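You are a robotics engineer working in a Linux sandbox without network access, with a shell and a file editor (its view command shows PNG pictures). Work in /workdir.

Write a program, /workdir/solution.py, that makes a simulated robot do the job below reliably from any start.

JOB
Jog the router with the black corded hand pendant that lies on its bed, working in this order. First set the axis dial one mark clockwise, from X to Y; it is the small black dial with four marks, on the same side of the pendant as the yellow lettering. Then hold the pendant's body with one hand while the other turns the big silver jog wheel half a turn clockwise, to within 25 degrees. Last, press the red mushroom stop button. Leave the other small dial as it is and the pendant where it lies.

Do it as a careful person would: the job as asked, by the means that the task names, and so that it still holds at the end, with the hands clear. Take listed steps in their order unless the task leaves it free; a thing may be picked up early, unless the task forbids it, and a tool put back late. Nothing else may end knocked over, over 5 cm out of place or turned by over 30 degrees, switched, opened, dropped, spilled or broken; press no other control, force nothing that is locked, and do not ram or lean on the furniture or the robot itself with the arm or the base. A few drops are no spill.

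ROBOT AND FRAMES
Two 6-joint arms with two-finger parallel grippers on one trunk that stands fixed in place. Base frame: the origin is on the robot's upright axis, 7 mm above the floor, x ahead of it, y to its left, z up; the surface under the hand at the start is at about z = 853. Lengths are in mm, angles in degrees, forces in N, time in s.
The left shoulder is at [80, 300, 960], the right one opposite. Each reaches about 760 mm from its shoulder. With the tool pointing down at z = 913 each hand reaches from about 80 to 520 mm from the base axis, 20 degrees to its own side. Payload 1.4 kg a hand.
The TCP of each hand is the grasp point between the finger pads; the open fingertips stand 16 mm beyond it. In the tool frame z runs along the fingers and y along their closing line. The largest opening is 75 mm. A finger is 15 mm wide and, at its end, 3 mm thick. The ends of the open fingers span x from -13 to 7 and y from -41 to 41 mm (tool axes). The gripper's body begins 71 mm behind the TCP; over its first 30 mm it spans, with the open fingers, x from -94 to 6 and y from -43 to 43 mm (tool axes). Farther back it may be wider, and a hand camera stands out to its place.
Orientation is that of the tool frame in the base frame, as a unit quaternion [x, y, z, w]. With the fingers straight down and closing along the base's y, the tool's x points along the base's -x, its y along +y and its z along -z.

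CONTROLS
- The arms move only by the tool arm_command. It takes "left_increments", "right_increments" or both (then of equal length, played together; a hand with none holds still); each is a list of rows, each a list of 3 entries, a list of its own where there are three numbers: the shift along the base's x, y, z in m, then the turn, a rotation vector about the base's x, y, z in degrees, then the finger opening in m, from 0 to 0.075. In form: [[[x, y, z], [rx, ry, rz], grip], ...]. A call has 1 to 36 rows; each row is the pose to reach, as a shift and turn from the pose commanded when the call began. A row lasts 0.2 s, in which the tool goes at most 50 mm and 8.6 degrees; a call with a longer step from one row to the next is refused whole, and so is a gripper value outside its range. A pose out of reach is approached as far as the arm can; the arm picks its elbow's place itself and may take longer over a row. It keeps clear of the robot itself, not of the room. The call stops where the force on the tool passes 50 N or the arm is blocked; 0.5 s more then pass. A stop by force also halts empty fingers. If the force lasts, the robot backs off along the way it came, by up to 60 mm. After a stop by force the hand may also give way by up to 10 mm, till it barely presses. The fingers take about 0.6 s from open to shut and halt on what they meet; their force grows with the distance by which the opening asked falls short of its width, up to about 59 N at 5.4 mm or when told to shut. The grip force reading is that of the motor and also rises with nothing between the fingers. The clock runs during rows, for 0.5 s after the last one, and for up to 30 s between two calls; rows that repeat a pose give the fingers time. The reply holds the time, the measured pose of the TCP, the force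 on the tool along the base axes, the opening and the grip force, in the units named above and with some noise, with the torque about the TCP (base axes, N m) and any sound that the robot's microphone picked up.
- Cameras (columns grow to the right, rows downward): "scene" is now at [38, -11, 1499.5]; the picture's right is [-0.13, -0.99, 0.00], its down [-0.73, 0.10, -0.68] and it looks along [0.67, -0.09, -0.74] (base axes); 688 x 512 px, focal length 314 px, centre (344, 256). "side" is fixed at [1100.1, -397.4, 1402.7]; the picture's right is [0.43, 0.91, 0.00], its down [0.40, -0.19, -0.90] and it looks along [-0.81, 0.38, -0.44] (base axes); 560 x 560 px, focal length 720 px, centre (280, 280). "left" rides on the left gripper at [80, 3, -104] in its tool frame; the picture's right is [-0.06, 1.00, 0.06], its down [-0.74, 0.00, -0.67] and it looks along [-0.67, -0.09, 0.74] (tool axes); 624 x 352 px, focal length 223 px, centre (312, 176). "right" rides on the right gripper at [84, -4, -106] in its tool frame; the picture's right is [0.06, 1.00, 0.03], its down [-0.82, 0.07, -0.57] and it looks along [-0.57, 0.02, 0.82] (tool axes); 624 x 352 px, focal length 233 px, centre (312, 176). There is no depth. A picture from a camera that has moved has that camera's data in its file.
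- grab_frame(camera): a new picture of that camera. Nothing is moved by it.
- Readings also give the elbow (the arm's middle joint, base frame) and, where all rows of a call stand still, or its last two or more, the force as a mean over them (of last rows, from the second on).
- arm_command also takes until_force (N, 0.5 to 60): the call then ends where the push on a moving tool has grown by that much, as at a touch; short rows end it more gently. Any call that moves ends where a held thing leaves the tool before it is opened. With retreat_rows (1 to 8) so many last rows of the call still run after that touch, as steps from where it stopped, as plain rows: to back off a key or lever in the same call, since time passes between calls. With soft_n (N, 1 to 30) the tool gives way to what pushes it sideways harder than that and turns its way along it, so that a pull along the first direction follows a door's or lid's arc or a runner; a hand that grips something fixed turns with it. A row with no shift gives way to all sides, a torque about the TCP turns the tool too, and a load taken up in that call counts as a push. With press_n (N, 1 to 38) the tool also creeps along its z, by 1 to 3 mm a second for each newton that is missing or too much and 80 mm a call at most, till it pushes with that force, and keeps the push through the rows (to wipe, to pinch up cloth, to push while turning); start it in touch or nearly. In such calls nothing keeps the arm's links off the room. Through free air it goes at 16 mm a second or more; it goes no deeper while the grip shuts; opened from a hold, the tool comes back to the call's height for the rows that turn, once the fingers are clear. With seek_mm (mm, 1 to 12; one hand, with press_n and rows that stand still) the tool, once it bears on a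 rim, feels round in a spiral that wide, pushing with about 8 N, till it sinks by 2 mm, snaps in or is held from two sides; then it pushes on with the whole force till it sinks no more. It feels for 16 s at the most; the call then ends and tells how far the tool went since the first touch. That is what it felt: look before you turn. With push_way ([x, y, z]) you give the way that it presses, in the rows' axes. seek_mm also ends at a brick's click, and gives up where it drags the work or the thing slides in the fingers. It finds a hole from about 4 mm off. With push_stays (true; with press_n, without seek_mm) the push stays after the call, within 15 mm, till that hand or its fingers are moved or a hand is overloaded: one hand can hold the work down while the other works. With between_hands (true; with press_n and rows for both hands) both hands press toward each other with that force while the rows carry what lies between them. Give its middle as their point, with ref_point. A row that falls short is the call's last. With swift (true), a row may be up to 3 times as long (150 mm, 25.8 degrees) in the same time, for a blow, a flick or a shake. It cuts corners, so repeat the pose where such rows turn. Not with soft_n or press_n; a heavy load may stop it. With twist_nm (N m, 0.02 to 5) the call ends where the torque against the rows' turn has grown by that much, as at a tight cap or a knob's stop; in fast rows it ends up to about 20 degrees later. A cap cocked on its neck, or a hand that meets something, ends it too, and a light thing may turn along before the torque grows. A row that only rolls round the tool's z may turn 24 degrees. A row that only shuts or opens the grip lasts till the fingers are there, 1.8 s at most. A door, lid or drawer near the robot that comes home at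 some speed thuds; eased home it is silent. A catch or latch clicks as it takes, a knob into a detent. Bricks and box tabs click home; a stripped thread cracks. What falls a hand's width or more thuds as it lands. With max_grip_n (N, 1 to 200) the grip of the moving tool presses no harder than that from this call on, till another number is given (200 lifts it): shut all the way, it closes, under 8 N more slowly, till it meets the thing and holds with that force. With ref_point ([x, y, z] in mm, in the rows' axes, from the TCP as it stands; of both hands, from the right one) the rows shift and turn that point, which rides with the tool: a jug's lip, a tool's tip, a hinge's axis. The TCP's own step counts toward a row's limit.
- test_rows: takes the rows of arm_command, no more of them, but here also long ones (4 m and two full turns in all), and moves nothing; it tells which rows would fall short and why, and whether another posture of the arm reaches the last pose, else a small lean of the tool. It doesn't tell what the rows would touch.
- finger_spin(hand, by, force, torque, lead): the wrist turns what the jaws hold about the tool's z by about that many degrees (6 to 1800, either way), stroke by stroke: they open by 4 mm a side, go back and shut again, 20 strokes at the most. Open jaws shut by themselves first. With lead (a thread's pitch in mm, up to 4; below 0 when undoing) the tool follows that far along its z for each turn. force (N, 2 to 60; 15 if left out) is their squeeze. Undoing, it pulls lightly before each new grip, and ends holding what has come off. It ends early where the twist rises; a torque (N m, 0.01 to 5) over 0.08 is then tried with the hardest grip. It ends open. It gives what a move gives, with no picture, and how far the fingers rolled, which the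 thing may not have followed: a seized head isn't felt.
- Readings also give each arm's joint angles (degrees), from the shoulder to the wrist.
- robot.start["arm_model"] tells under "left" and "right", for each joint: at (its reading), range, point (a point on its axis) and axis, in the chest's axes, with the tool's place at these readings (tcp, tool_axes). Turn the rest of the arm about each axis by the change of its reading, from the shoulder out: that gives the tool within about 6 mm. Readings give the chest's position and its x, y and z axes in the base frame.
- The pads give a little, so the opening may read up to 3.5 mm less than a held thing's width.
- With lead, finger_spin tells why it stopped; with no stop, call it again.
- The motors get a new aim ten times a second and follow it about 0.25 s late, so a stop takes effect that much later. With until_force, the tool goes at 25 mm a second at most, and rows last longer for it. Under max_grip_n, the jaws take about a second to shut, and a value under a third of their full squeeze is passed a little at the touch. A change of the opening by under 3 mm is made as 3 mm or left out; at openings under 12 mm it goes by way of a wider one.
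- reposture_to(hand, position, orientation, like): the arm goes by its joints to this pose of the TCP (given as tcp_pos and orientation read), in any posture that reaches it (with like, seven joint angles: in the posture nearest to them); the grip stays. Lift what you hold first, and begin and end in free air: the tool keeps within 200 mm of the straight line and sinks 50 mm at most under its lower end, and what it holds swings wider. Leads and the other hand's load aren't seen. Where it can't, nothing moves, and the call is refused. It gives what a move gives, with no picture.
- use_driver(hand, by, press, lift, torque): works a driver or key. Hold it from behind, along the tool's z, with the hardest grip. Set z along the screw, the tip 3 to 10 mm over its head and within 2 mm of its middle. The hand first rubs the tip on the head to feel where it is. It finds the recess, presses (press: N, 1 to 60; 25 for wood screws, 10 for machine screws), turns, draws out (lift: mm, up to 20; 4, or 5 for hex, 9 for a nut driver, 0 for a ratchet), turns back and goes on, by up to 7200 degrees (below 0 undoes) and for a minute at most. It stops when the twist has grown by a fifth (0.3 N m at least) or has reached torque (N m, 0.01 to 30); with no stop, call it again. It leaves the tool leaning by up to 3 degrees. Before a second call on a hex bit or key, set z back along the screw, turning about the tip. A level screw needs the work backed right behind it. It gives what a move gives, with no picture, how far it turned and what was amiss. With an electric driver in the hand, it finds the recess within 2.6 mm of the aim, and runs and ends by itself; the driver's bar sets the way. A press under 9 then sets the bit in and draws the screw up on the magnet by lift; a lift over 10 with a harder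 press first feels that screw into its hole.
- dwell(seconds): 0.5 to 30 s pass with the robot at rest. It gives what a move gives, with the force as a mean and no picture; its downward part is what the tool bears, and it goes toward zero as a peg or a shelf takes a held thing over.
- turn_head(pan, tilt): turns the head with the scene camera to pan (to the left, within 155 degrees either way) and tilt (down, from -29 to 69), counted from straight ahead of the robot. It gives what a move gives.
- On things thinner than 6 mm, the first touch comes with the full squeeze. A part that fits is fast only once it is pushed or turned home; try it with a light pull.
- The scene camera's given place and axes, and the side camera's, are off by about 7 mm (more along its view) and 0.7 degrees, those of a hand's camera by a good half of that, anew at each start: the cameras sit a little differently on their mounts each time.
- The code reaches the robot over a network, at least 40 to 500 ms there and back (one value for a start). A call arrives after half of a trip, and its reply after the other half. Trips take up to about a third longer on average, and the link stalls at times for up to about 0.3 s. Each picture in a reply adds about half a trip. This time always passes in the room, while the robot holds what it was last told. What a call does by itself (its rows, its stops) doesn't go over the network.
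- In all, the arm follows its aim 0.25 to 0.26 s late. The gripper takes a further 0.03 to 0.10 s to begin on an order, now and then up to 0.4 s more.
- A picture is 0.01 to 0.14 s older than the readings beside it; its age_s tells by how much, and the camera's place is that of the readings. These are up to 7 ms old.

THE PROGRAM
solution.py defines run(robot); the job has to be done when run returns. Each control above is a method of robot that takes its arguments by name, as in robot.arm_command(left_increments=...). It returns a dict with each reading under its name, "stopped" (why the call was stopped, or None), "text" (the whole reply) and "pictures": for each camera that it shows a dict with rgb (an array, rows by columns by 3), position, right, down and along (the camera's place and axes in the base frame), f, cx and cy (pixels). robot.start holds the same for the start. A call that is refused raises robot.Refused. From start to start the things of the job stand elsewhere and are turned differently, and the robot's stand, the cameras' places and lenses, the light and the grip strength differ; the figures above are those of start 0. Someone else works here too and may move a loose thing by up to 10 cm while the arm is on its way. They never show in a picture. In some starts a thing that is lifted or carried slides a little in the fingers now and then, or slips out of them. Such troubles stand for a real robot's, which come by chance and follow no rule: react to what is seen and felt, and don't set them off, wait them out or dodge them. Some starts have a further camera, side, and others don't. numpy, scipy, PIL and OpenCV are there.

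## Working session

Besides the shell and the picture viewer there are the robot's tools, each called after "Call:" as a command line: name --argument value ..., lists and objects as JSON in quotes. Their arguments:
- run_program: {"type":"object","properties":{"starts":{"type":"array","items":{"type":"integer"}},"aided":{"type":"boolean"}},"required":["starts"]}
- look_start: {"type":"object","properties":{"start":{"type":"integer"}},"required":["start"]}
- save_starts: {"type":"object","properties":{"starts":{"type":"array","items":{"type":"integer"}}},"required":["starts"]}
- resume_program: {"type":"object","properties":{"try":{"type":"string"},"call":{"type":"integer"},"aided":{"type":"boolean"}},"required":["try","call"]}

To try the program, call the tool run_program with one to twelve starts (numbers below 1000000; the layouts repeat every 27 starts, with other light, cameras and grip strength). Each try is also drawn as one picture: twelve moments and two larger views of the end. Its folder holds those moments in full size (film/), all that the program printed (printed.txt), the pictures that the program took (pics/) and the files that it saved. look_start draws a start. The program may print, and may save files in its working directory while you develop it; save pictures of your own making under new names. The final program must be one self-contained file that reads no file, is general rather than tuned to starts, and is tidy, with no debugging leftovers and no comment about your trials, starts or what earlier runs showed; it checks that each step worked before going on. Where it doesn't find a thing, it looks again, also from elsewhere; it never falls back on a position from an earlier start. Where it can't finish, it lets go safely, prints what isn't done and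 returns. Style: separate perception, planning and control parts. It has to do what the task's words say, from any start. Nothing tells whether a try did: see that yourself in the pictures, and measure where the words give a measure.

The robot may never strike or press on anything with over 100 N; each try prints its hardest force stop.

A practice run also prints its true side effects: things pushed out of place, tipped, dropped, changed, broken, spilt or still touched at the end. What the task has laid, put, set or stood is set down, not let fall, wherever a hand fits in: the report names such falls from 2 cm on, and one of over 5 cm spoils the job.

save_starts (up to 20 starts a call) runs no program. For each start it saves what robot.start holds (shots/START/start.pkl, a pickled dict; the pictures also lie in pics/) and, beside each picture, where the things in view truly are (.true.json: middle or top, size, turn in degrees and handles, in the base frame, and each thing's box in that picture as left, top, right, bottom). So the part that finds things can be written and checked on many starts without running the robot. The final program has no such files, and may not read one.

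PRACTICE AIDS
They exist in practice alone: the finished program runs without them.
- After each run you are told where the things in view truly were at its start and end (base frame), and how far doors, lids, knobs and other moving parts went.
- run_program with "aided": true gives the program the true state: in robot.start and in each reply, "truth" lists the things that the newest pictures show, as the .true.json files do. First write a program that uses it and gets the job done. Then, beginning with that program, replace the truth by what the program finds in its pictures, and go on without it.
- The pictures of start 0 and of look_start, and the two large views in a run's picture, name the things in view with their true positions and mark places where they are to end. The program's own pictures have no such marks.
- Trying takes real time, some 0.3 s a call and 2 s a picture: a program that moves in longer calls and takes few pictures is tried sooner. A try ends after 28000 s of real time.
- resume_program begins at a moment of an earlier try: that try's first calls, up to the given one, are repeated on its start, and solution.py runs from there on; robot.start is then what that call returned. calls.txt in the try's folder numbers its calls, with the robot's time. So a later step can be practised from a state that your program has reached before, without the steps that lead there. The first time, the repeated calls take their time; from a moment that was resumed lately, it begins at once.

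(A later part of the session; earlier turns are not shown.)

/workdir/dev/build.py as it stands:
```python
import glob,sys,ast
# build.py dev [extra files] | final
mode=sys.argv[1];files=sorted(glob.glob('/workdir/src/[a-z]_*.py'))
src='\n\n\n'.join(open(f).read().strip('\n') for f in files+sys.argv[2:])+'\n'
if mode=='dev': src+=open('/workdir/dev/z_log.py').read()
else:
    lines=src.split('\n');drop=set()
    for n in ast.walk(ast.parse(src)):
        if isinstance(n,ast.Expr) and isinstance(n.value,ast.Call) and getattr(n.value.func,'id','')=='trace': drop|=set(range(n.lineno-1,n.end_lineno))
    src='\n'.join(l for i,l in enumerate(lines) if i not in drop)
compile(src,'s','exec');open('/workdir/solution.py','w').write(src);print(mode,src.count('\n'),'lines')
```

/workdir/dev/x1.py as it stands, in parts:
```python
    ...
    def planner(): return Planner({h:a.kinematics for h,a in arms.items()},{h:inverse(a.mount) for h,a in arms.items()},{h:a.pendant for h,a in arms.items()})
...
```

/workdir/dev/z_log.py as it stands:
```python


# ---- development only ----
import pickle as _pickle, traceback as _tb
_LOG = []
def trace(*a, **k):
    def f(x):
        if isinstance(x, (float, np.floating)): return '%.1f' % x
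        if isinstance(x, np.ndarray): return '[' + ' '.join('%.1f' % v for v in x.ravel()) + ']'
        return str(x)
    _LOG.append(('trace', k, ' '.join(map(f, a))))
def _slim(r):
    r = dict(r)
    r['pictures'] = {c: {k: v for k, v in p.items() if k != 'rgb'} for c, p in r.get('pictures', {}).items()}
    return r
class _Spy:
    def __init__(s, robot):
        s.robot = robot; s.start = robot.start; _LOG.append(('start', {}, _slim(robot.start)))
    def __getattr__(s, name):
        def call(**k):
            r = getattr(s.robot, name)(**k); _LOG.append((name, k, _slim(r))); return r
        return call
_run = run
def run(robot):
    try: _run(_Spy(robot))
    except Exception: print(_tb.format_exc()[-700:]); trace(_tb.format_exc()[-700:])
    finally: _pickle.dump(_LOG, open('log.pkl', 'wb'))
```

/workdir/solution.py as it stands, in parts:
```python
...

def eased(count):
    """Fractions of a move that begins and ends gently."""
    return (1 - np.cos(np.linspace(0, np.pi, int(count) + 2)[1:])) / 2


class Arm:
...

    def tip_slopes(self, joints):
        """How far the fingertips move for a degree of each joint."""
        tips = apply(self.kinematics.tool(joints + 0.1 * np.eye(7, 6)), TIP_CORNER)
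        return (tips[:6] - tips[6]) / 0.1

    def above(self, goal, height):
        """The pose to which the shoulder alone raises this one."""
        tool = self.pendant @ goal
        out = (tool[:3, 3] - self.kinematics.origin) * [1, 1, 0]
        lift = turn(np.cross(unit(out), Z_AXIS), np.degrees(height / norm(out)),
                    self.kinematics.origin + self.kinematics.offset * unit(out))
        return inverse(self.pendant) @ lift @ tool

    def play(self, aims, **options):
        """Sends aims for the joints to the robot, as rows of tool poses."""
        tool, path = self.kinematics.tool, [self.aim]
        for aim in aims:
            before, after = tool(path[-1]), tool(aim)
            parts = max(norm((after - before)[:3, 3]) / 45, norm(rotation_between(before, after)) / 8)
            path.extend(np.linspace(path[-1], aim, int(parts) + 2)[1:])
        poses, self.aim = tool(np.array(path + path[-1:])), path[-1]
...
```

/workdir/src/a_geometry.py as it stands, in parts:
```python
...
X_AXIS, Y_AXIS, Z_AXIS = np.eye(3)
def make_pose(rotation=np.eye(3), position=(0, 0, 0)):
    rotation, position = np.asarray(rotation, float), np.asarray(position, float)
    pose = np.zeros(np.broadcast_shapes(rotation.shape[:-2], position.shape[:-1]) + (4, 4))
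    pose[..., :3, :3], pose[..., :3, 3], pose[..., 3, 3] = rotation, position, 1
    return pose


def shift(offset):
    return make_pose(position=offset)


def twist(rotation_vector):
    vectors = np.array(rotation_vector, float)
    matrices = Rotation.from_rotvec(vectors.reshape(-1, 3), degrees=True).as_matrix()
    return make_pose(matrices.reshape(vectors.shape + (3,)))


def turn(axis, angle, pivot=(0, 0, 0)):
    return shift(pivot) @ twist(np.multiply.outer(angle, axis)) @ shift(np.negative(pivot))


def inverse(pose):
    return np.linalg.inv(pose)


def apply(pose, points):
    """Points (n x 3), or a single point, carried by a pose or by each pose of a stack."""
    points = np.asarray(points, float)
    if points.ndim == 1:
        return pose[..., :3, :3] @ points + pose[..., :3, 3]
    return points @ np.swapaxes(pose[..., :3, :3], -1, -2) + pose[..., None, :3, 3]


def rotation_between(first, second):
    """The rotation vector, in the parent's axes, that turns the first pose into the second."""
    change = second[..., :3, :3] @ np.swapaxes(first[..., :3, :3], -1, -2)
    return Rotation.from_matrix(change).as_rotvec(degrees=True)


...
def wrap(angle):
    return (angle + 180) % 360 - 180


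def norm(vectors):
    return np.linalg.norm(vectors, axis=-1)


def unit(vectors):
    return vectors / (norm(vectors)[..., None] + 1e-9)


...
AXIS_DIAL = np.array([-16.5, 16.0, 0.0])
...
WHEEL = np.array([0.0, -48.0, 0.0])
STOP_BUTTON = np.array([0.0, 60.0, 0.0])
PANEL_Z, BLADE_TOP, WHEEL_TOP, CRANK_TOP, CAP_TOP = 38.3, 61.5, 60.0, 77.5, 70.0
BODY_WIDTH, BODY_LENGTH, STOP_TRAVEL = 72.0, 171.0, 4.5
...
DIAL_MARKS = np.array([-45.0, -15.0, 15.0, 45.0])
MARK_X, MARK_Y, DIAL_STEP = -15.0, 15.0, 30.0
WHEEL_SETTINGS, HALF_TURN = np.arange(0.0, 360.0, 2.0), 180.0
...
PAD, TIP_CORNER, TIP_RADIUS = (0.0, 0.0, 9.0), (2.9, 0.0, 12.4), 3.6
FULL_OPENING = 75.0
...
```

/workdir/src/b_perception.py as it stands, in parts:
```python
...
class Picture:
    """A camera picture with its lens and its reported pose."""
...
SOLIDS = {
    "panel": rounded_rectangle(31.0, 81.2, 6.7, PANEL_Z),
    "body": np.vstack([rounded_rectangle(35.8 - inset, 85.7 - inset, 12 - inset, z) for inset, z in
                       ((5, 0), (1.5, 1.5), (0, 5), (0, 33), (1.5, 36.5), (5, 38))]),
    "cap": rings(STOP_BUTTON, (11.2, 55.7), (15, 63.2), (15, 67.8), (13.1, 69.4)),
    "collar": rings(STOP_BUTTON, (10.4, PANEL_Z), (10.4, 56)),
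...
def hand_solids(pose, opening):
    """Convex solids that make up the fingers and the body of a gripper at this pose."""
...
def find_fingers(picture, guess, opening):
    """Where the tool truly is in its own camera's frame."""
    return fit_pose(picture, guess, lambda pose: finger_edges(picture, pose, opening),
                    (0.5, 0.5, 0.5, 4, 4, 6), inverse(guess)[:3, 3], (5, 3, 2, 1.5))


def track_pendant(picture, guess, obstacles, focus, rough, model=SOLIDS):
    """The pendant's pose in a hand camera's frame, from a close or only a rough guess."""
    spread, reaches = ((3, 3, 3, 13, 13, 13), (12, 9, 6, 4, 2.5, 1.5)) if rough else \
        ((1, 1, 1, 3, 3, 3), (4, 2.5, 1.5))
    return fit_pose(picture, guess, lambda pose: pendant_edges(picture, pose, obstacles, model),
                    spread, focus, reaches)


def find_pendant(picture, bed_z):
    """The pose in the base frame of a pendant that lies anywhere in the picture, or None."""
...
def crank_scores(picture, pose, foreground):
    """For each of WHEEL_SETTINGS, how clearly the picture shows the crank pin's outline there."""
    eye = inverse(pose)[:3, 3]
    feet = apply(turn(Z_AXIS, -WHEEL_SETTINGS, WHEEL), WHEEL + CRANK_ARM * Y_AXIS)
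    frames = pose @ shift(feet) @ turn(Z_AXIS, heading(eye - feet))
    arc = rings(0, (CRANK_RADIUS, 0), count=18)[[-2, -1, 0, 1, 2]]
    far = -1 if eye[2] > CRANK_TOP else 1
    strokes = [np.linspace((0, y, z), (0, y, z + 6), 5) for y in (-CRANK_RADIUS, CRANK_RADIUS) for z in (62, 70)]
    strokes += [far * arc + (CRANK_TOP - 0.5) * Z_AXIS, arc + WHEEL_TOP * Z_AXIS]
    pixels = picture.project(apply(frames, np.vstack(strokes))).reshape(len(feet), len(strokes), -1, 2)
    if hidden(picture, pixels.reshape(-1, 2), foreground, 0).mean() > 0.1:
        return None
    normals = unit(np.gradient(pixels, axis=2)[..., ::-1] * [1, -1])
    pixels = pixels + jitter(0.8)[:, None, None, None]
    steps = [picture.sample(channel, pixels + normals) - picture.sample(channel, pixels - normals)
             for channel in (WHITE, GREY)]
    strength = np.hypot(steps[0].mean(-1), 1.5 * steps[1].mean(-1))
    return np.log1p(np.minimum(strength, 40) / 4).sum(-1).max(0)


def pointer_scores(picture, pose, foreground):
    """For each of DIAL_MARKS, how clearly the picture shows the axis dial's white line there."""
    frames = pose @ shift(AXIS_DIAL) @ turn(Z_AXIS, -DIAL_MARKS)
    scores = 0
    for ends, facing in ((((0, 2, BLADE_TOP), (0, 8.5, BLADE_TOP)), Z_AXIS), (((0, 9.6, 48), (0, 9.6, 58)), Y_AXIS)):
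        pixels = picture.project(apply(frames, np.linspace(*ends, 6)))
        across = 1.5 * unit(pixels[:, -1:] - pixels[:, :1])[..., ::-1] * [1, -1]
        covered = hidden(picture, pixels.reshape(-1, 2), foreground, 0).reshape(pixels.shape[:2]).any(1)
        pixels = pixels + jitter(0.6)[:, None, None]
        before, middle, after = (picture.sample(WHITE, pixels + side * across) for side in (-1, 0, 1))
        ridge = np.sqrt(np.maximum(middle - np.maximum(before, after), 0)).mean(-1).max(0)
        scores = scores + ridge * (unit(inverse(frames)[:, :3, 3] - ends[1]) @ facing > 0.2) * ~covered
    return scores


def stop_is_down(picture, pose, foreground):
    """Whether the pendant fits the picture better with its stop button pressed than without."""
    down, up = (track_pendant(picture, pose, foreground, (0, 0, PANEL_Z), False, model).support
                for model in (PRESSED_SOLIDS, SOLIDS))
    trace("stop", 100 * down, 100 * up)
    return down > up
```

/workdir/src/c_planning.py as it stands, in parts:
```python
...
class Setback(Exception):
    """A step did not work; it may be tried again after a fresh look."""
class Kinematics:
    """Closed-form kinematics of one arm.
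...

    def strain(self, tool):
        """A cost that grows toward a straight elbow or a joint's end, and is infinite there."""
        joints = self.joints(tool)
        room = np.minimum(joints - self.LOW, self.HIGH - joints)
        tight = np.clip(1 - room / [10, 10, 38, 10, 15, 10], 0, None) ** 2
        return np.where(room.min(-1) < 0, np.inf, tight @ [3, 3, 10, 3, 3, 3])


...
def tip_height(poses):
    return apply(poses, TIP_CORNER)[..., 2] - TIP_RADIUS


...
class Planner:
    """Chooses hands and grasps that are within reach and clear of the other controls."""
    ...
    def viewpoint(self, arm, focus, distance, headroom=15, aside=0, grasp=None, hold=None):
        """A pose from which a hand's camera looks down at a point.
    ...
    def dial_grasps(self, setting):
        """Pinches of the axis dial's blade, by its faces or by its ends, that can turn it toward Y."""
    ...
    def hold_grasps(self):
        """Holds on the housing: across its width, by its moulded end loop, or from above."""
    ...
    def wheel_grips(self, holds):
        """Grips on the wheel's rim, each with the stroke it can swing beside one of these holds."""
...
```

```bash
cd /workdir && cat > src/d_control.py <<'E'
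# ======================================================================================
# Control
# ======================================================================================


def eased(count):
    """Fractions of a move that begins and ends gently."""
    return (1 - np.cos(np.linspace(0, np.pi, int(count) + 2)[1:])) / 2


class Arm:
    """One arm with its gripper and camera. Its goals are poses in the pendant's frame.

    The readings are off by an amount that changes slowly with the posture, so each arm keeps its
    own idea of where the pendant lies: the pose that agrees with its readings and its camera.
    """
    SLACK = np.array([0.08, 0.65, 0.35, 0.1, 0.35, 0.3])  # how far friction holds a joint back
    STIFFNESS = np.array([1400, 1400, 1400, 190, 190, 190])  # N mm a degree

    def __init__(self, robot, side):
        self.robot, self.side = robot, side
        self.kinematics = Kinematics(robot.start, side)
        self.opening, self.load, self.clicks = FULL_OPENING, 0, 0
        self.pendant, self.model, self.obstacles = None, SOLIDS, []
        self.read(robot.start)
        self.aim, self.lead = self.joints, np.zeros(6)
        self.rest = self.kinematics.joints(shift([0, 0, 130]) @ turn(Y_AXIS, -15, self.pose[:3, 3]) @ self.pose)
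        self.picture = Picture(robot.start["pictures"][side])
        self.mount = find_fingers(self.picture, inverse(self.picture.pose) @ self.pose, self.width).pose
        self.camera = inverse(self.mount)[:3, 3]

    def read(self, reply):
        rotation = Rotation.from_quat(reply[self.side + "_orientation"]).as_matrix()
        self.reply, self.pose = reply, make_pose(rotation, reply[self.side + "_tcp_pos"])
        self.joints, self.width = self.kinematics.joints(self.pose), reply[self.side + "_opening"]

    def place(self):
        """The hand's pose in the pendant's frame."""
        return inverse(self.pendant) @ self.pose

    def miss(self, goal):
        """The way that the fingertips still have to go, in the base's axes."""
        return apply(self.pendant @ goal, TIP_CORNER) - apply(self.pose, TIP_CORNER)

    def above(self, goal, height):
        """The pose to which the shoulder alone raises this one."""
        return inverse(self.pendant) @ self.kinematics.raised(self.pendant @ goal, height)

    def play(self, aims, **options):
        """Sends aims for the joints to the robot, as rows of tool poses."""
        tool, path = self.kinematics.tool, [self.aim]
        for aim in aims:
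            before, after = tool(path[-1]), tool(aim)
            parts = max(norm((after - before)[:3, 3]) / 45, norm(rotation_between(before, after)) / 8)
            path.extend(np.linspace(path[-1], aim, int(parts) + 2)[1:])
        poses, self.aim = tool(np.array(path + path[-1:])), path[-1]
        for first in range(0, len(poses) - 1, 36):
            rows = [[((pose - poses[first])[:3, 3] / 1000).tolist(), rotation_between(poses[first], pose).tolist(),
                     self.opening / 1000] for pose in poses[first + 1:first + 37]]
            self.read(self.robot.arm_command(**{self.side + "_increments": rows}, **options))
            self.clicks += "click" in str(self.reply.get("heard"))
            if self.reply["stopped"]:
                self.aim, self.lead = self.joints, np.zeros(6)
                raise Setback(f"the {self.side} arm was stopped: {self.reply['stopped']}")

    def follow(self, path, drift):
        """Moves through joint angles, aiming each joint ahead for its friction and for the load.

        A final error under drift is taken for the arm's own; a larger one means a touch.
        """
        aims = []
        for joints, step in zip(path, np.diff([self.joints, *path], axis=0)):
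            self.lead = np.clip(self.lead + 12 * step, -self.SLACK, self.SLACK)
            aims.append(joints + self.lead + self.load * self.kinematics.levers(joints) / self.STIFFNESS)
        self.play(aims)
        if norm((self.kinematics.tool(path[-1]) - self.pose)[:3, 3]) < drift:
            self.aim = self.joints + self.lead

    def glide(self, joints):
        """Goes through free air, evenly in all joints."""
        pose = self.kinematics.tool(joints)
        size = max(norm((pose - self.pose)[:3, 3]) / 24, norm(rotation_between(self.pose, pose)) / 4.5)
        self.follow(self.joints + np.outer(eased(size + 1), joints - self.joints), np.inf)

    def park(self):
        if np.abs(self.joints - self.rest).max() > 5:
            self.glide(self.rest)

    def travel(self, goal):
        if not np.isfinite(self.kinematics.strain(self.pendant @ goal, leeway=10)):
            raise Setback(f"the {self.side} arm cannot reach far enough")
        self.glide(self.kinematics.joints(self.pendant @ goal))
        trace("travel", self.side, self.miss(goal))

    def nudge(self, offset):
        """Shifts the fingertips a short way with the elbow still, which keeps the move exact."""
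        moving, change = [0, 1, 3], np.zeros(6)
        for _ in range(2):
            change[moving] = np.linalg.solve(self.kinematics.tip_slopes(self.joints + change / 2)[moving].T, offset)
        self.follow(self.joints + np.outer(eased(norm(offset) / 5), change), 7)

    def swing(self, centre, angle, goal=None):
        """Turns the hand clockwise about an upright axis; a free hand can be eased onto a goal."""
        shares, start = eased(abs(angle) / 3), self.place()
        poses = turn(Z_AXIS, -angle * shares, centre) @ start
        if goal is not None:
            rest = inverse(poses[-1]) @ goal
            poses = (poses @ shift(np.outer(shares, rest[:3, 3]))
                     @ twist(np.outer(shares, rotation_between(np.eye(4), rest))))
        self.follow(self.kinematics.joints(self.pendant @ poses), 0 if goal is None else 7)
        trace("swing", angle, self.miss(poses[-1]), rotation_between(self.place(), poses[-1]), self.width, self.joints[2])
        return -rotation_between(start, self.place())[2]

    def bear_down(self, force, posture):
        """Aims each joint past a posture by what it takes to press straight down."""
        levers = self.kinematics.levers(posture)
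        self.load, self.lead = force, np.clip(levers / 100, -1, 1) * self.SLACK
        self.play(np.linspace(self.aim, posture + self.lead + force * levers / self.STIFFNESS, 5)[1:])

    def relax(self):
        """Takes off the load and whatever else the arm is pushing against."""
        self.load, self.lead = 0, np.zeros(6)
        self.play(np.linspace(self.aim, self.joints, 5)[1:])

    def set_jaws(self, opening, force=200):
        self.opening = opening
        self.play([self.aim] * (3 if opening else 5), max_grip_n=force)

    def holds(self, grasp):
        if grasp.width:
            return -4 < self.width - grasp.width < 6
        return norm(self.miss(grasp.pose)) < 12

    def grip(self, grasp, force):
        self.set_jaws(0, force)
        trace("grip", self.side, grasp.width, self.width)
        if not self.holds(grasp):
            raise Setback(f"the {self.side} fingers met {self.width} mm, not {grasp.width:.0f} mm")

    def withdraw(self):
        """Lets go and rises clear of the controls."""
        if self.load:
            self.relax()
        if self.opening < self.width - 2:
            self.set_jaws(min(self.width + 10, FULL_OPENING))
        for _ in range(3):
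            lowest = min(tip_height(self.place()), apply(self.place(), self.camera)[2] - 15)
            if lowest < CRANK_TOP + 5:
                self.follow(np.linspace(self.joints, self.kinematics.joints(
                    self.kinematics.raised(self.pose, CRANK_TOP + 20 - lowest)), 10)[1:], 7)

    def view(self):
        """The newest picture, the pendant's pose in it, and the solids that may hide its parts."""
        pose = self.mount @ inverse(self.place())
        return self.picture, pose, hand_solids(self.mount, self.width) + [apply(pose, solid) for solid in self.obstacles]

    def look(self, close=False):
        """Finds the pendant in a new picture. A close look only corrects a recent finding."""
        self.picture = Picture(self.robot.grab_frame(camera=self.side)["pictures"][self.side])
        focus = np.clip(apply(self.place(), PAD), [-20, -60, 30], [20, 90, 60])
        for rough, least_support in ((False, 0.42),) if close else ((False, 0.68), (True, 0.52)):
            fit = track_pendant(*self.view(), focus, rough, self.model)
            trace("look", self.side, "close" if close else "rough" if rough else "fine", fit.support * 100, fit.count, fit.doubt,
                  self.pendant[:3, :3] @ (apply(inverse(self.view()[1]) @ fit.pose, focus) - focus),
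                  rotation_between(np.eye(4), inverse(self.view()[1]) @ fit.pose), fit=fit.pose, guess=self.view()[1], focus=focus, solids=self.view()[2], mount=self.mount)
            if fit.support > least_support and fit.count > 60 and fit.doubt < 1.8:
                self.pendant = self.pose @ inverse(self.mount) @ fit.pose
                return True
        return False

    def look_from(self, goal, opening=FULL_OPENING):
        self.opening = opening
        self.travel(goal)
        if not self.look():
            raise Setback(f"the {self.side} camera does not find the pendant where it was")

    def home_in(self, goal, across, upward):
        """Nudges the fingertips to a goal until a picture shows them within these tolerances."""
        for _ in range(6):
            self.nudge(self.miss(goal))
            self.look(close=True)
            miss = self.miss(goal)
            trace("home", self.side, miss, miss @ self.pose[:3, 1])
            if abs(miss @ self.pose[:3, 1]) < across and norm(miss[:2]) < across + 1 and abs(miss[2]) < upward:
                return
        if norm(miss) > 5:
            raise Setback(f"the {self.side} hand stays {norm(miss):.0f} mm off its place")

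    def reach(self, grasp, entry):
        """Brings the hand down onto a grasp, lined up from entry mm above it."""
        trace("REACH", self.side, grasp.width, grasp.cost, np.degrees(np.arccos(-grasp.pose[2, 2])), self.kinematics.joints(self.pendant @ grasp.pose), grasp=grasp.pose)
        self.opening = grasp.opening
        self.travel(self.above(grasp.pose, max(CRANK_TOP + 12 - tip_height(grasp.pose), 30)))
        self.look()
        self.home_in(self.above(grasp.pose, entry), 1 if grasp.width == BODY_WIDTH else 2, 4)
        self.home_in(grasp.pose, 2, 2)


def best(grasps, what):
    if not grasps:
        raise Setback(f"no hand can reach {what}")
    return grasps[0]


class Job:
    """The three steps, each checked before the next. Any of them can be taken up again."""

    def __init__(self, robot):
        self.robot = robot
        self.arms = {side: Arm(robot, side) for side in ("left", "right")}
        self.planner = Planner(self.arms)
        self.bed_z = self.arms["left"].pose[2, 3] - 30  # roughly: the hands start just over the bed
        self.dial, self.wheel, self.grasp = MARK_X, 0, None

    def search(self):
        """Roughly where the pendant lies, by the head's camera or else by the side camera."""
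        for gaze in (None, (0, 48), (25, 45), (-25, 45), (0, 60)):
            if gaze:
                self.robot.turn_head(pan=gaze[0], tilt=gaze[1])
            for camera in [name for name in ("scene", "side") if name in self.robot.start["pictures"]]:
                pendant = find_pendant(Picture(self.robot.grab_frame(camera=camera)["pictures"][camera]), self.bed_z)
                if pendant is not None:
                    return pendant
        raise Setback("no camera shows the pendant")

    def locate(self):
        """Finds the pendant afresh and has each hand take a look at it."""
        for arm in self.arms.values():
            arm.park()
        pendant = self.search()
        for arm in self.arms.values():
            arm.pendant = pendant
            arm.look_from(self.planner.viewpoint(arm, PANEL_Z * Z_AXIS, 220, headroom=35))
            arm.park()

    def approach(self, plan, what):
        """Takes the best hand near its grasp, and has it choose again from what it sees there."""
        grasp = best(plan(), what)
        arm = self.arms[grasp.side]
        focus = np.clip(apply(grasp.pose, PAD), [0, -48, 45], [0, 60, 45])
        arm.look_from(self.planner.viewpoint(arm, focus, 190, headroom=25, grasp=grasp, hold=grasp.hold))
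        self.grasp = best(similar(plan(), grasp), what)
        return arm, self.grasp

    def check_dial(self, arm):
        """Reads the axis dial by one hand's camera or, failing that, by the other's."""
        scores = 0
        for arm in sorted(self.arms.values(), key=lambda other: other is not arm):
            arm.look_from(self.planner.viewpoint(arm, AXIS_DIAL + BLADE_TOP * Z_AXIS, 150))
            scores = scores + pointer_scores(*arm.view())
            trace("DIAL", self.dial, scores)
            arm.park()
            if np.diff(np.sort(scores))[-1] > 2.5:
                self.dial = DIAL_MARKS[scores.argmax()]
                return

    def set_dial(self):
        for load in (2, 6, 10):
            if self.dial == MARK_Y:
                return
            arm, grasp = self.approach(lambda: self.planner.dial_grasps(self.dial), "the axis dial")
            arm.reach(grasp, 15)
            arm.grip(grasp, 25)
            arm.bear_down(load, arm.joints)
            way, clicks, start, lay = np.sign(MARK_Y - self.dial), arm.clicks, arm.place(), arm.pendant
            for angle in (12, 18, 5, 5):
                arm.swing(AXIS_DIAL, way * angle)
                arm.look(close=True) or arm.look()
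                turned, dragged = -rotation_between(start, arm.place())[2], -rotation_between(lay, arm.pendant)[2]
                trace("dial", turned, dragged)
                if arm.clicks > clicks:
                    self.dial += way * DIAL_STEP
                    break
                if abs(dragged) > 9:
                    arm.swing(AXIS_DIAL, -turned - dragged)
                    break
            arm.withdraw()
            self.check_dial(arm)
        if self.dial != MARK_Y:
            raise Setback("the axis dial does not go to Y")

    def take_hold(self):
        """Holds the housing so that the other hand has room at the wheel."""
        arm, hold = self.approach(lambda: [grip.hold for grip in self.planner.wheel_grips(self.planner.hold_grasps())],
                                  "the housing while the other turns the wheel")
        arm.reach(hold, 22 if hold.width else 8)
        if hold.width:
            arm.grip(hold, 25)
        arm.bear_down(1 if hold.width else 5, arm.joints)
        arm.look(close=True)
        return arm, hold._replace(pose=arm.place())

    def check_wheel(self, arm, hold):
        """Reads the wheel's crank pin from two sides."""
        scores = 0
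        for aside in (-20, 20):
            arm.look_from(self.planner.viewpoint(arm, WHEEL + WHEEL_TOP * Z_AXIS, 150, aside=aside, hold=hold))
            scores = scores + crank_scores(*arm.view())
            trace("WHEEL", self.wheel, WHEEL_SETTINGS[scores.argmax()], scores.max(), scores.max() - scores[np.abs(wrap(WHEEL_SETTINGS - WHEEL_SETTINGS[scores.argmax()])) > 20].max())
        surprise = wrap(WHEEL_SETTINGS - self.wheel)
        self.wheel += surprise[np.argmax(scores - np.minimum((surprise / 12) ** 2, 1.5))]

    def turn_wheel(self):
        holder, hold = self.take_hold()
        for arm in self.arms.values():
            arm.obstacles = [] if arm is holder else hand_solids(hold.pose, holder.width)
        for _ in range(4):
            arm, grip = self.approach(lambda: self.planner.wheel_grips([hold]), "the wheel")
            if self.wheel > HALF_TURN:
                grip = grip._replace(pose=turn(Z_AXIS, -grip.stroke, WHEEL) @ grip.pose)
            arm.reach(grip, 15)
            while True:
                arm.grip(grip, 15)
                holder.read(arm.reply)
                if not holder.holds(hold):
                    self.grasp = hold
                    raise Setback("the housing slipped from the hand that held it")
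                angle = arm.swing(WHEEL, np.clip((HALF_TURN - self.wheel) / STROKE_YIELD, -grip.stroke, grip.stroke))
                self.wheel += STROKE_YIELD * angle
                arm.set_jaws(grip.opening)
                arm.look(close=True)
                if abs(HALF_TURN - self.wheel) < 6:
                    break
                arm.home_in(turn(Z_AXIS, -angle, WHEEL) @ shift(3 * Z_AXIS) @ grip.pose, 6, 4)
                arm.swing(WHEEL, -angle, shift(3 * Z_AXIS) @ grip.pose)
                arm.look(close=True)
                arm.home_in(grip.pose, 2.5, 2.5)
            arm.withdraw()
            self.check_wheel(arm, hold)
            if abs(HALF_TURN - self.wheel) < 11:
                return
        raise Setback(f"the wheel stands at {self.wheel:.0f} degrees")

    def press_stop(self):
        arm, push = self.approach(self.planner.stop_pushes, "the stop button")
        arm.reach(push, 8)
        clicks, posture = arm.clicks, arm.kinematics.joints(arm.kinematics.raised(arm.pose, -5))
        for force in (2, 5, 9, 14, 20, 27, 35):
            arm.bear_down(force, posture)
            trace("press", force, arm.miss(push.pose), arm.joints - posture, arm.reply[arm.side + "_force"], arm.robot.grab_frame(camera=arm.side) and "")
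            if arm.clicks > clicks:
                break
        arm.withdraw()
        arm.look_from(self.planner.viewpoint(arm, STOP_BUTTON + PANEL_Z * Z_AXIS, 170))
        if not stop_is_down(*arm.view()):
            raise Setback("the stop button does not stay down")

    def clear_hands(self):
        """Takes both hands away, the one that holds the housing last."""
        for arm in sorted(self.arms.values(), key=lambda arm: not arm.obstacles):
            for _ in range(3):
                try:
                    if arm.pendant is not None:
                        arm.withdraw()
                    arm.park()
                    break
                except (Setback, self.robot.Refused) as trouble:
                    print(f"While letting go: {trouble}")
            arm.obstacles = []

    def attempt(self, step):
        """Does a step; after a setback it lets go, looks again and starts the step over."""
        for count in range(5):
            try:
                self.grasp = None
                if count or self.arms["left"].pendant is None:
                    self.locate()
                step()
                return True
            except (Setback, self.robot.Refused) as trouble:
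                print(f"Setback: {trouble}")
                trace("SETBACK", trouble)
                if self.grasp:
                    self.planner.failures.append(self.grasp)
            finally:
                self.clear_hands()
        return False


def run(robot):
    job = Job(robot)
    steps = [(job.set_dial, "axis dial to Y"), (job.turn_wheel, "half turn of the wheel"),
             (job.press_stop, "stop button")]
    for index, (step, _) in enumerate(steps):
        if not job.attempt(step):
            print("Not done: " + ", ".join(name for _, name in steps[index:]))
            return
    print(f"Done: axis dial at Y, wheel turned by {job.wheel:.0f} degrees, stop button pressed.")
E
python3 - <<'E'
s=open('/workdir/src/c_planning.py').read()
s=s.replace('''    def strain(self, tool):
        """A cost that grows toward a straight elbow or a joint's end, and is infinite there."""
        joints = self.joints(tool)
        room = np.minimum(joints - self.LOW, self.HIGH - joints)
''','''    def tip_slopes(self, joints):
        """How far the fingertips move for a degree of each joint."""
        tips = apply(self.tool(joints + 0.1 * np.eye(7, 6)), TIP_CORNER)
        return (tips[:6] - tips[6]) / 0.1

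    def levers(self, joints):
        """The torque in each joint for each newton with which the fingertips press down."""
        return -np.degrees(self.tip_slopes(joints)[:, 2])

    def raised(self, tool, height):
        """The pose to which the shoulder alone raises this one."""
        out = (tool[:3, 3] - self.origin) * [1, 1, 0]
        return turn(np.cross(unit(out), Z_AXIS), np.degrees(height / norm(out)),
                    self.origin + self.offset * unit(out)) @ tool

    def strain(self, tool, leeway=0):
        """A cost that grows toward a straight elbow or a joint's end, and is infinite there."""
        joints = self.joints(tool)
        room = np.minimum(joints - self.LOW, self.HIGH - joints) + leeway
''')
s+='''

def similar(grasps, first):
    """Those grasps that the same hand reaches from much the same side as the first."""
    return [grasp for grasp in grasps if (grasp.side, grasp.width) == (first.side, first.width)
            and (np.abs(grasp.pose - first.pose) < [0.5, 0.5, 0.5, 30]).all()]
'''
open('/workdir/src/c_planning.py','w').write(s)
s=open('/workdir/src/b_perception.py').read()
s=s.replace("0).mean() > 0.1:\n        return None","0).mean() > 0.1:\n        return np.zeros(len(feet))")
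s=s.replace("""    frames = pose @ shift(AXIS_DIAL) @ turn(Z_AXIS, -DIAL_MARKS)
    scores = 0
""","""    frames = pose @ shift(AXIS_DIAL) @ turn(Z_AXIS, -DIAL_MARKS)
    foreground, scores = foreground + [apply(pose, SOLIDS["cap"])], 0
""")
open('/workdir/src/b_perception.py','w').write(s)
s=open('/workdir/src/d_control.py').read()
s=s.replace('''

def eased(''','''
STROKE_YIELD = 0.98  # the share of a hand's swing that is not lost to the give of wrist and pads


def eased(''',1)
open('/workdir/src/d_control.py','w').write(s)
s=open('/workdir/dev/z_log.py').read()
s=s.replace("s.robot = robot; s.start","s.robot = robot; s.Refused = robot.Refused; s.start")
open('/workdir/dev/z_log.py','w').write(s)
E
python3 dev/build.py dev
```

```text
dev 1212 lines
```

Call:
run_program --starts '[0,3,22,24,1]' --aided true

```text
start 0: the program ran to its end; ended at 186 s after 120 calls; force stops 0; side effects: none; picture: runs/008_start0/film.png
truly, at the start (base frame, mm): axis selector dial middle [577.0, 38.0, 902.0], turned to -15.0 degrees (shut -45.0, open 45.0); jog pendant middle [559.0, 33.0, 872.0], turned -136.0 degrees; jog wheel middle [520.0, 72.0, 902.0], turned to 0.0 degrees (shut 0.0, open 360.0); emergency stop button middle [596.0, -5.0, 911.0], slid to 0.0 (shut 0.0, open 4.0); pendant cord middle [569.0, 272.0, 714.0]; step selector dial middle [553.0, 15.0, 902.0], turned to 0.0 degrees (shut -35.0, open 35.0); brass setting block middle [720.0, 242.0, 863.0], turned -87.0 degrees; seat slat middle [748.0, -543.0, 859.0], turned 9.0 degrees; wooden clamp knob middle [786.0, 87.0, 916.0], turned to -128.0 degrees (shut -180.0, open 1800.0); computer mouse middle [740.0, -15.0, 870.0], turned -8.0 degrees
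truly, at the end (base frame, mm): axis selector dial middle [579.0, 41.0, 902.0], turned to 15.0 degrees (shut -45.0, open 45.0); jog pendant middle [561.0, 36.0, 872.0], turned -138.0 degrees; jog wheel middle [523.0, 77.0, 902.0], turned to 180.9 degrees (shut 0.0, open 360.0); emergency stop button middle [596.0, -3.0, 906.0], slid to 4.5 (shut 0.0, open 4.0); step selector dial middle [554.0, 19.0, 902.0], turned to 0.0 degrees (shut -35.0, open 35.0); pendant cord middle [572.0, 276.0, 712.0]; brass setting block middle [720.0, 242.0, 863.0], turned -87.0 degrees
truly, parts that move: axis selector dial turns from -45 (shut) to 45 (open) degrees: -15 at the start, -15.1 to 15 on the way, 15 at the end; jog wheel turns from 0 (shut) to 360 (open) degrees: 0 at the start, 0 to 180.9 on the way, 180.9 at the end; emergency stop button slides from 0 (shut) to 4 (open) mm: 0 at the start, 0 to 4.5 on the way, 4.5 at the end; step selector dial turns from -35 (shut) to 35 (open) degrees: 0 at the start, 0 to 0 on the way, 0 at the end; wooden clamp knob turns from -180 (shut) to 1800 (open) degrees: -128 at the start, -128 to -128 on the way, -128 at the end; primary mouse button slides from 0 (shut) to 2 (open) mm: -0 at the start, -0 to -0 on the way, -0 at the end; secondary mouse button slides from 0 (shut) to 2 (open) mm: -0 at the start, -0 to -0 on the way, -0 at the end; wooden clamp arm turns from 0 (shut) to 80 (open) degrees: 0 at the start, 0 to 0 on the way, 0 at the end
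Done: axis dial at Y, wheel turned by 180 degrees, stop button pressed.

start 3: the program ran to its end; ended at 477 s after 249 calls; force stops 0; side effects: none; picture: runs/008_start3/film.png
truly, at the start (base frame, mm): axis selector dial middle [650.0, -93.0, 901.0], turned to -15.0 degrees (shut -45.0, open 45.0); jog pendant middle [636.0, -105.0, 871.0], turned -113.0 degrees; jog wheel middle [585.0, -84.0, 901.0], turned to -0.0 degrees (shut 0.0, open 360.0); emergency stop button middle [684.0, -126.0, 910.0], slid to 0.0 (shut 0.0, open 4.0); pendant cord middle [642.0, 172.0, 787.0]; step selector dial middle [637.0, -124.0, 901.0], turned to 0.0 degrees (shut -35.0, open 35.0); seat slat middle [705.0, -612.0, 858.0], turned 2.0 degrees
truly, at the end (base frame, mm): axis selector dial middle [652.0, -90.0, 901.0], turned to 27.2 degrees (shut -45.0, open 45.0); jog pendant middle [638.0, -102.0, 871.0], turned -113.0 degrees; jog wheel middle [586.0, -81.0, 901.0], turned to 179.2 degrees (shut 0.0, open 360.0); emergency stop button middle [686.0, -123.0, 906.0], slid to 4.5 (shut 0.0, open 4.0); step selector dial middle [639.0, -121.0, 901.0], turned to -0.0 degrees (shut -35.0, open 35.0); pendant cord middle [643.0, 174.0, 785.0]
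truly, parts that move: axis selector dial turns from -45 (shut) to 45 (open) degrees: -15 at the start, -45 to 27.2 on the way, 27.2 at the end; jog wheel turns from 0 (shut) to 360 (open) degrees: -0 at the start, -0.6 to 179.2 on the way, 179.2 at the end; emergency stop button slides from 0 (shut) to 4 (open) mm: 0 at the start, 0 to 4.5 on the way, 4.5 at the end; step selector dial turns from -35 (shut) to 35 (open) degrees: 0 at the start, 0 to 0 on the way, -0 at the end; primary mouse button slides from 0 (shut) to 2 (open) mm: -0 at the start, -0 to -0 on the way, -0 at the end; scroll wheel turns from 0 (shut) to 360 (open) degrees: 0 at the start, 0 to 0 on the way, 0 at the end; secondary mouse button slides from 0 (shut) to 2 (open) mm: -0 at the start, -0 to -0 on the way, -0 at the end; wooden clamp knob turns from -180 (shut) to 1800 (open) degrees: -128 at the start, -128 to -128 on the way, -128 at the end
Setback: the right arm was stopped: stopped in row 8 (right hand): the held thing left the tool; the commanded pose is now the measured one
Setback: the left hand stays 13 mm off its place
Done: axis dial at Y, wheel turned by 176 degrees, stop button pressed.

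start 22: the program ran to its end; ended at 283 s after 178 calls; force stops 0; side effects: none; picture: runs/008_start22/film.png
truly, at the start (base frame, mm): axis selector dial middle [673.0, -12.0, 912.0], turned to -15.0 degrees (shut -45.0, open 45.0); jog pendant middle [691.0, -17.0, 882.0], turned 11.0 degrees; jog wheel middle [701.0, -72.0, 912.0], turned to -0.0 degrees (shut 0.0, open 360.0); emergency stop button middle [682.0, 34.0, 921.0], slid to 0.0 (shut 0.0, open 4.0); pendant cord middle [674.0, 105.0, 839.0]; brass setting block middle [780.0, 191.0, 873.0], turned -90.0 degrees; step selector dial middle [706.0, -6.0, 912.0], turned to 0.0 degrees (shut -35.0, open 35.0)
truly, at the end (base frame, mm): axis selector dial middle [681.0, -11.0, 912.0], turned to 15.0 degrees (shut -45.0, open 45.0); jog pendant middle [699.0, -16.0, 882.0], turned 13.0 degrees; jog wheel middle [712.0, -70.0, 912.0], turned to 179.5 degrees (shut 0.0, open 360.0); emergency stop button middle [687.0, 35.0, 916.0], slid to 4.5 (shut 0.0, open 4.0); pendant cord middle [679.0, 107.0, 838.0]; brass setting block middle [780.0, 191.0, 873.0], turned -90.0 degrees; step selector dial middle [713.0, -4.0, 912.0], turned to -0.0 degrees (shut -35.0, open 35.0)
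truly, parts that move: axis selector dial turns from -45 (shut) to 45 (open) degrees: -15 at the start, -15.1 to 17.2 on the way, 15 at the end; jog wheel turns from 0 (shut) to 360 (open) degrees: -0 at the start, -0 to 179.5 on the way, 179.5 at the end; emergency stop button slides from 0 (shut) to 4 (open) mm: 0 at the start, 0 to 4.5 on the way, 4.5 at the end; step selector dial turns from -35 (shut) to 35 (open) degrees: 0 at the start, 0 to 0 on the way, -0 at the end; wooden clamp knob turns from -180 (shut) to 1800 (open) degrees: -128 at the start, -128 to -128 on the way, -128 at the end; secondary mouse button slides from 0 (shut) to 2 (open) mm: -0 at the start, -0 to -0 on the way, -0 at the end; wooden clamp arm turns from 0 (shut) to 80 (open) degrees: 0 at the start, 0 to 0 on the way, 0 at the end; scroll wheel turns from 0 (shut) to 360 (open) degrees: 0 at the start, 0 to 0 on the way, 0 at the end
Done: axis dial at Y, wheel turned by 180 degrees, stop button pressed.

start 24: the program ran to its end; ended at 197 s after 115 calls; force stops 0; side effects: none; picture: runs/008_start24/film.png
truly, at the start (base frame, mm): axis selector dial middle [667.0, 22.0, 909.0], turned to -15.0 degrees (shut -45.0, open 45.0); jog pendant middle [683.0, 30.0, 878.0], turned 56.0 degrees; jog wheel middle [728.0, -1.0, 908.0], turned to -0.0 degrees (shut 0.0, open 360.0); emergency stop button middle [640.0, 60.0, 917.0], slid to 0.0 (shut 0.0, open 4.0); pendant cord middle [742.0, 218.0, 809.0]; step selector dial middle [685.0, 49.0, 909.0], turned to -0.0 degrees (shut -35.0, open 35.0); brass setting block middle [809.0, 266.0, 869.0], turned -85.0 degrees
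truly, at the end (base frame, mm): axis selector dial middle [673.0, 33.0, 909.0], turned to 14.8 degrees (shut -45.0, open 45.0); jog pendant middle [689.0, 42.0, 878.0], turned 58.0 degrees; jog wheel middle [736.0, 13.0, 908.0], turned to -2.1 degrees (shut 0.0, open 360.0); emergency stop button middle [645.0, 70.0, 917.0], slid to 0.0 (shut 0.0, open 4.0); step selector dial middle [691.0, 61.0, 909.0], turned to 0.0 degrees (shut -35.0, open 35.0); pendant cord middle [744.0, 228.0, 806.0]; brass setting block middle [809.0, 266.0, 869.0], turned -85.0 degrees
truly, parts that move: axis selector dial turns from -45 (shut) to 45 (open) degrees: -15 at the start, -15 to 14.8 on the way, 14.8 at the end; jog wheel turns from 0 (shut) to 360 (open) degrees: -0 at the start, -4.3 to -0 on the way, -2.1 at the end; emergency stop button slides from 0 (shut) to 4 (open) mm: 0 at the start, 0 to 0 on the way, 0 at the end; step selector dial turns from -35 (shut) to 35 (open) degrees: -0 at the start, -0 to -0 on the way, 0 at the end; wooden clamp knob turns from -180 (shut) to 1800 (open) degrees: -128 at the start, -128 to -127.9 on the way, -127.9 at the end; wooden clamp arm turns from 0 (shut) to 80 (open) degrees: 0 at the start, 0 to 0 on the way, 0 at the end; secondary mouse button slides from 0 (shut) to 2 (open) mm: -0 at the start, -0 to -0 on the way, -0 at the end; spindle head slides from -70 (shut) to 75 (open) mm: -0 at the start, -0 to -0 on the way, -0 at the end
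Setback: the right arm was stopped: stopped in row 6 (right hand): the held thing left the tool; the commanded pose is now the measured one
Setback: no hand can reach the housing while the other turns the wheel
Setback: no hand can reach the housing while the other turns the wheel
Setback: no hand can reach the housing while the other turns the wheel
Setback: no hand can reach the housing while the other turns the wheel
Not done: half turn of the wheel, stop button

start 1: the program ran to its end; ended at 615 s after 385 calls; force stops 0; side effects: none; picture: runs/008_start1/film.png
truly, at the start (base frame, mm): axis selector dial middle [649.0, 87.0, 908.0], turned to -15.0 degrees (shut -45.0, open 45.0); jog pendant middle [668.0, 88.0, 878.0], turned 29.0 degrees; jog wheel middle [695.0, 40.0, 908.0], turned to 0.0 degrees (shut 0.0, open 360.0); emergency stop button middle [642.0, 134.0, 917.0], slid to 0.0 (shut 0.0, open 4.0); pendant cord middle [661.0, 210.0, 822.0]; step selector dial middle [678.0, 104.0, 908.0], turned to 0.0 degrees (shut -35.0, open 35.0); brass setting block middle [801.0, 294.0, 870.0], turned -87.0 degrees
truly, at the end (base frame, mm): axis selector dial middle [647.0, 87.0, 908.0], turned to 15.0 degrees (shut -45.0, open 45.0); jog pendant middle [666.0, 87.0, 878.0], turned 29.0 degrees; jog wheel middle [693.0, 39.0, 908.0], turned to 180.4 degrees (shut 0.0, open 360.0); emergency stop button middle [640.0, 133.0, 913.0], slid to 4.5 (shut 0.0, open 4.0); pendant cord middle [660.0, 210.0, 822.0]; step selector dial middle [676.0, 103.0, 908.0], turned to -0.0 degrees (shut -35.0, open 35.0); brass setting block middle [801.0, 294.0, 870.0], turned -87.0 degrees
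truly, parts that move: axis selector dial turns from -45 (shut) to 45 (open) degrees: -15 at the start, -15 to 15.1 on the way, 15 at the end; jog wheel turns from 0 (shut) to 360 (open) degrees: 0 at the start, 0 to 180.4 on the way, 180.4 at the end; emergency stop button slides from 0 (shut) to 4 (open) mm: 0 at the start, 0 to 4.5 on the way, 4.5 at the end; step selector dial turns from -35 (shut) to 35 (open) degrees: 0 at the start, 0 to 0 on the way, -0 at the end; wooden clamp knob turns from -180 (shut) to 1800 (open) degrees: -128 at the start, -128 to -128 on the way, -128 at the end; primary mouse button slides from 0 (shut) to 2 (open) mm: -0 at the start, -0 to -0 on the way, -0 at the end; secondary mouse button slides from 0 (shut) to 2 (open) mm: -0 at the start, -0 to -0 on the way, -0 at the end; wooden clamp arm turns from 0 (shut) to 80 (open) degrees: 0 at the start, 0 to 0 on the way, 0 at the end
Setback: the left hand stays 18 mm off its place
Setback: the right hand stays 7 mm off its place
Setback: the right hand stays 8 mm off its place
Done: axis dial at Y, wheel turned by 182 degrees, stop button pressed.
```

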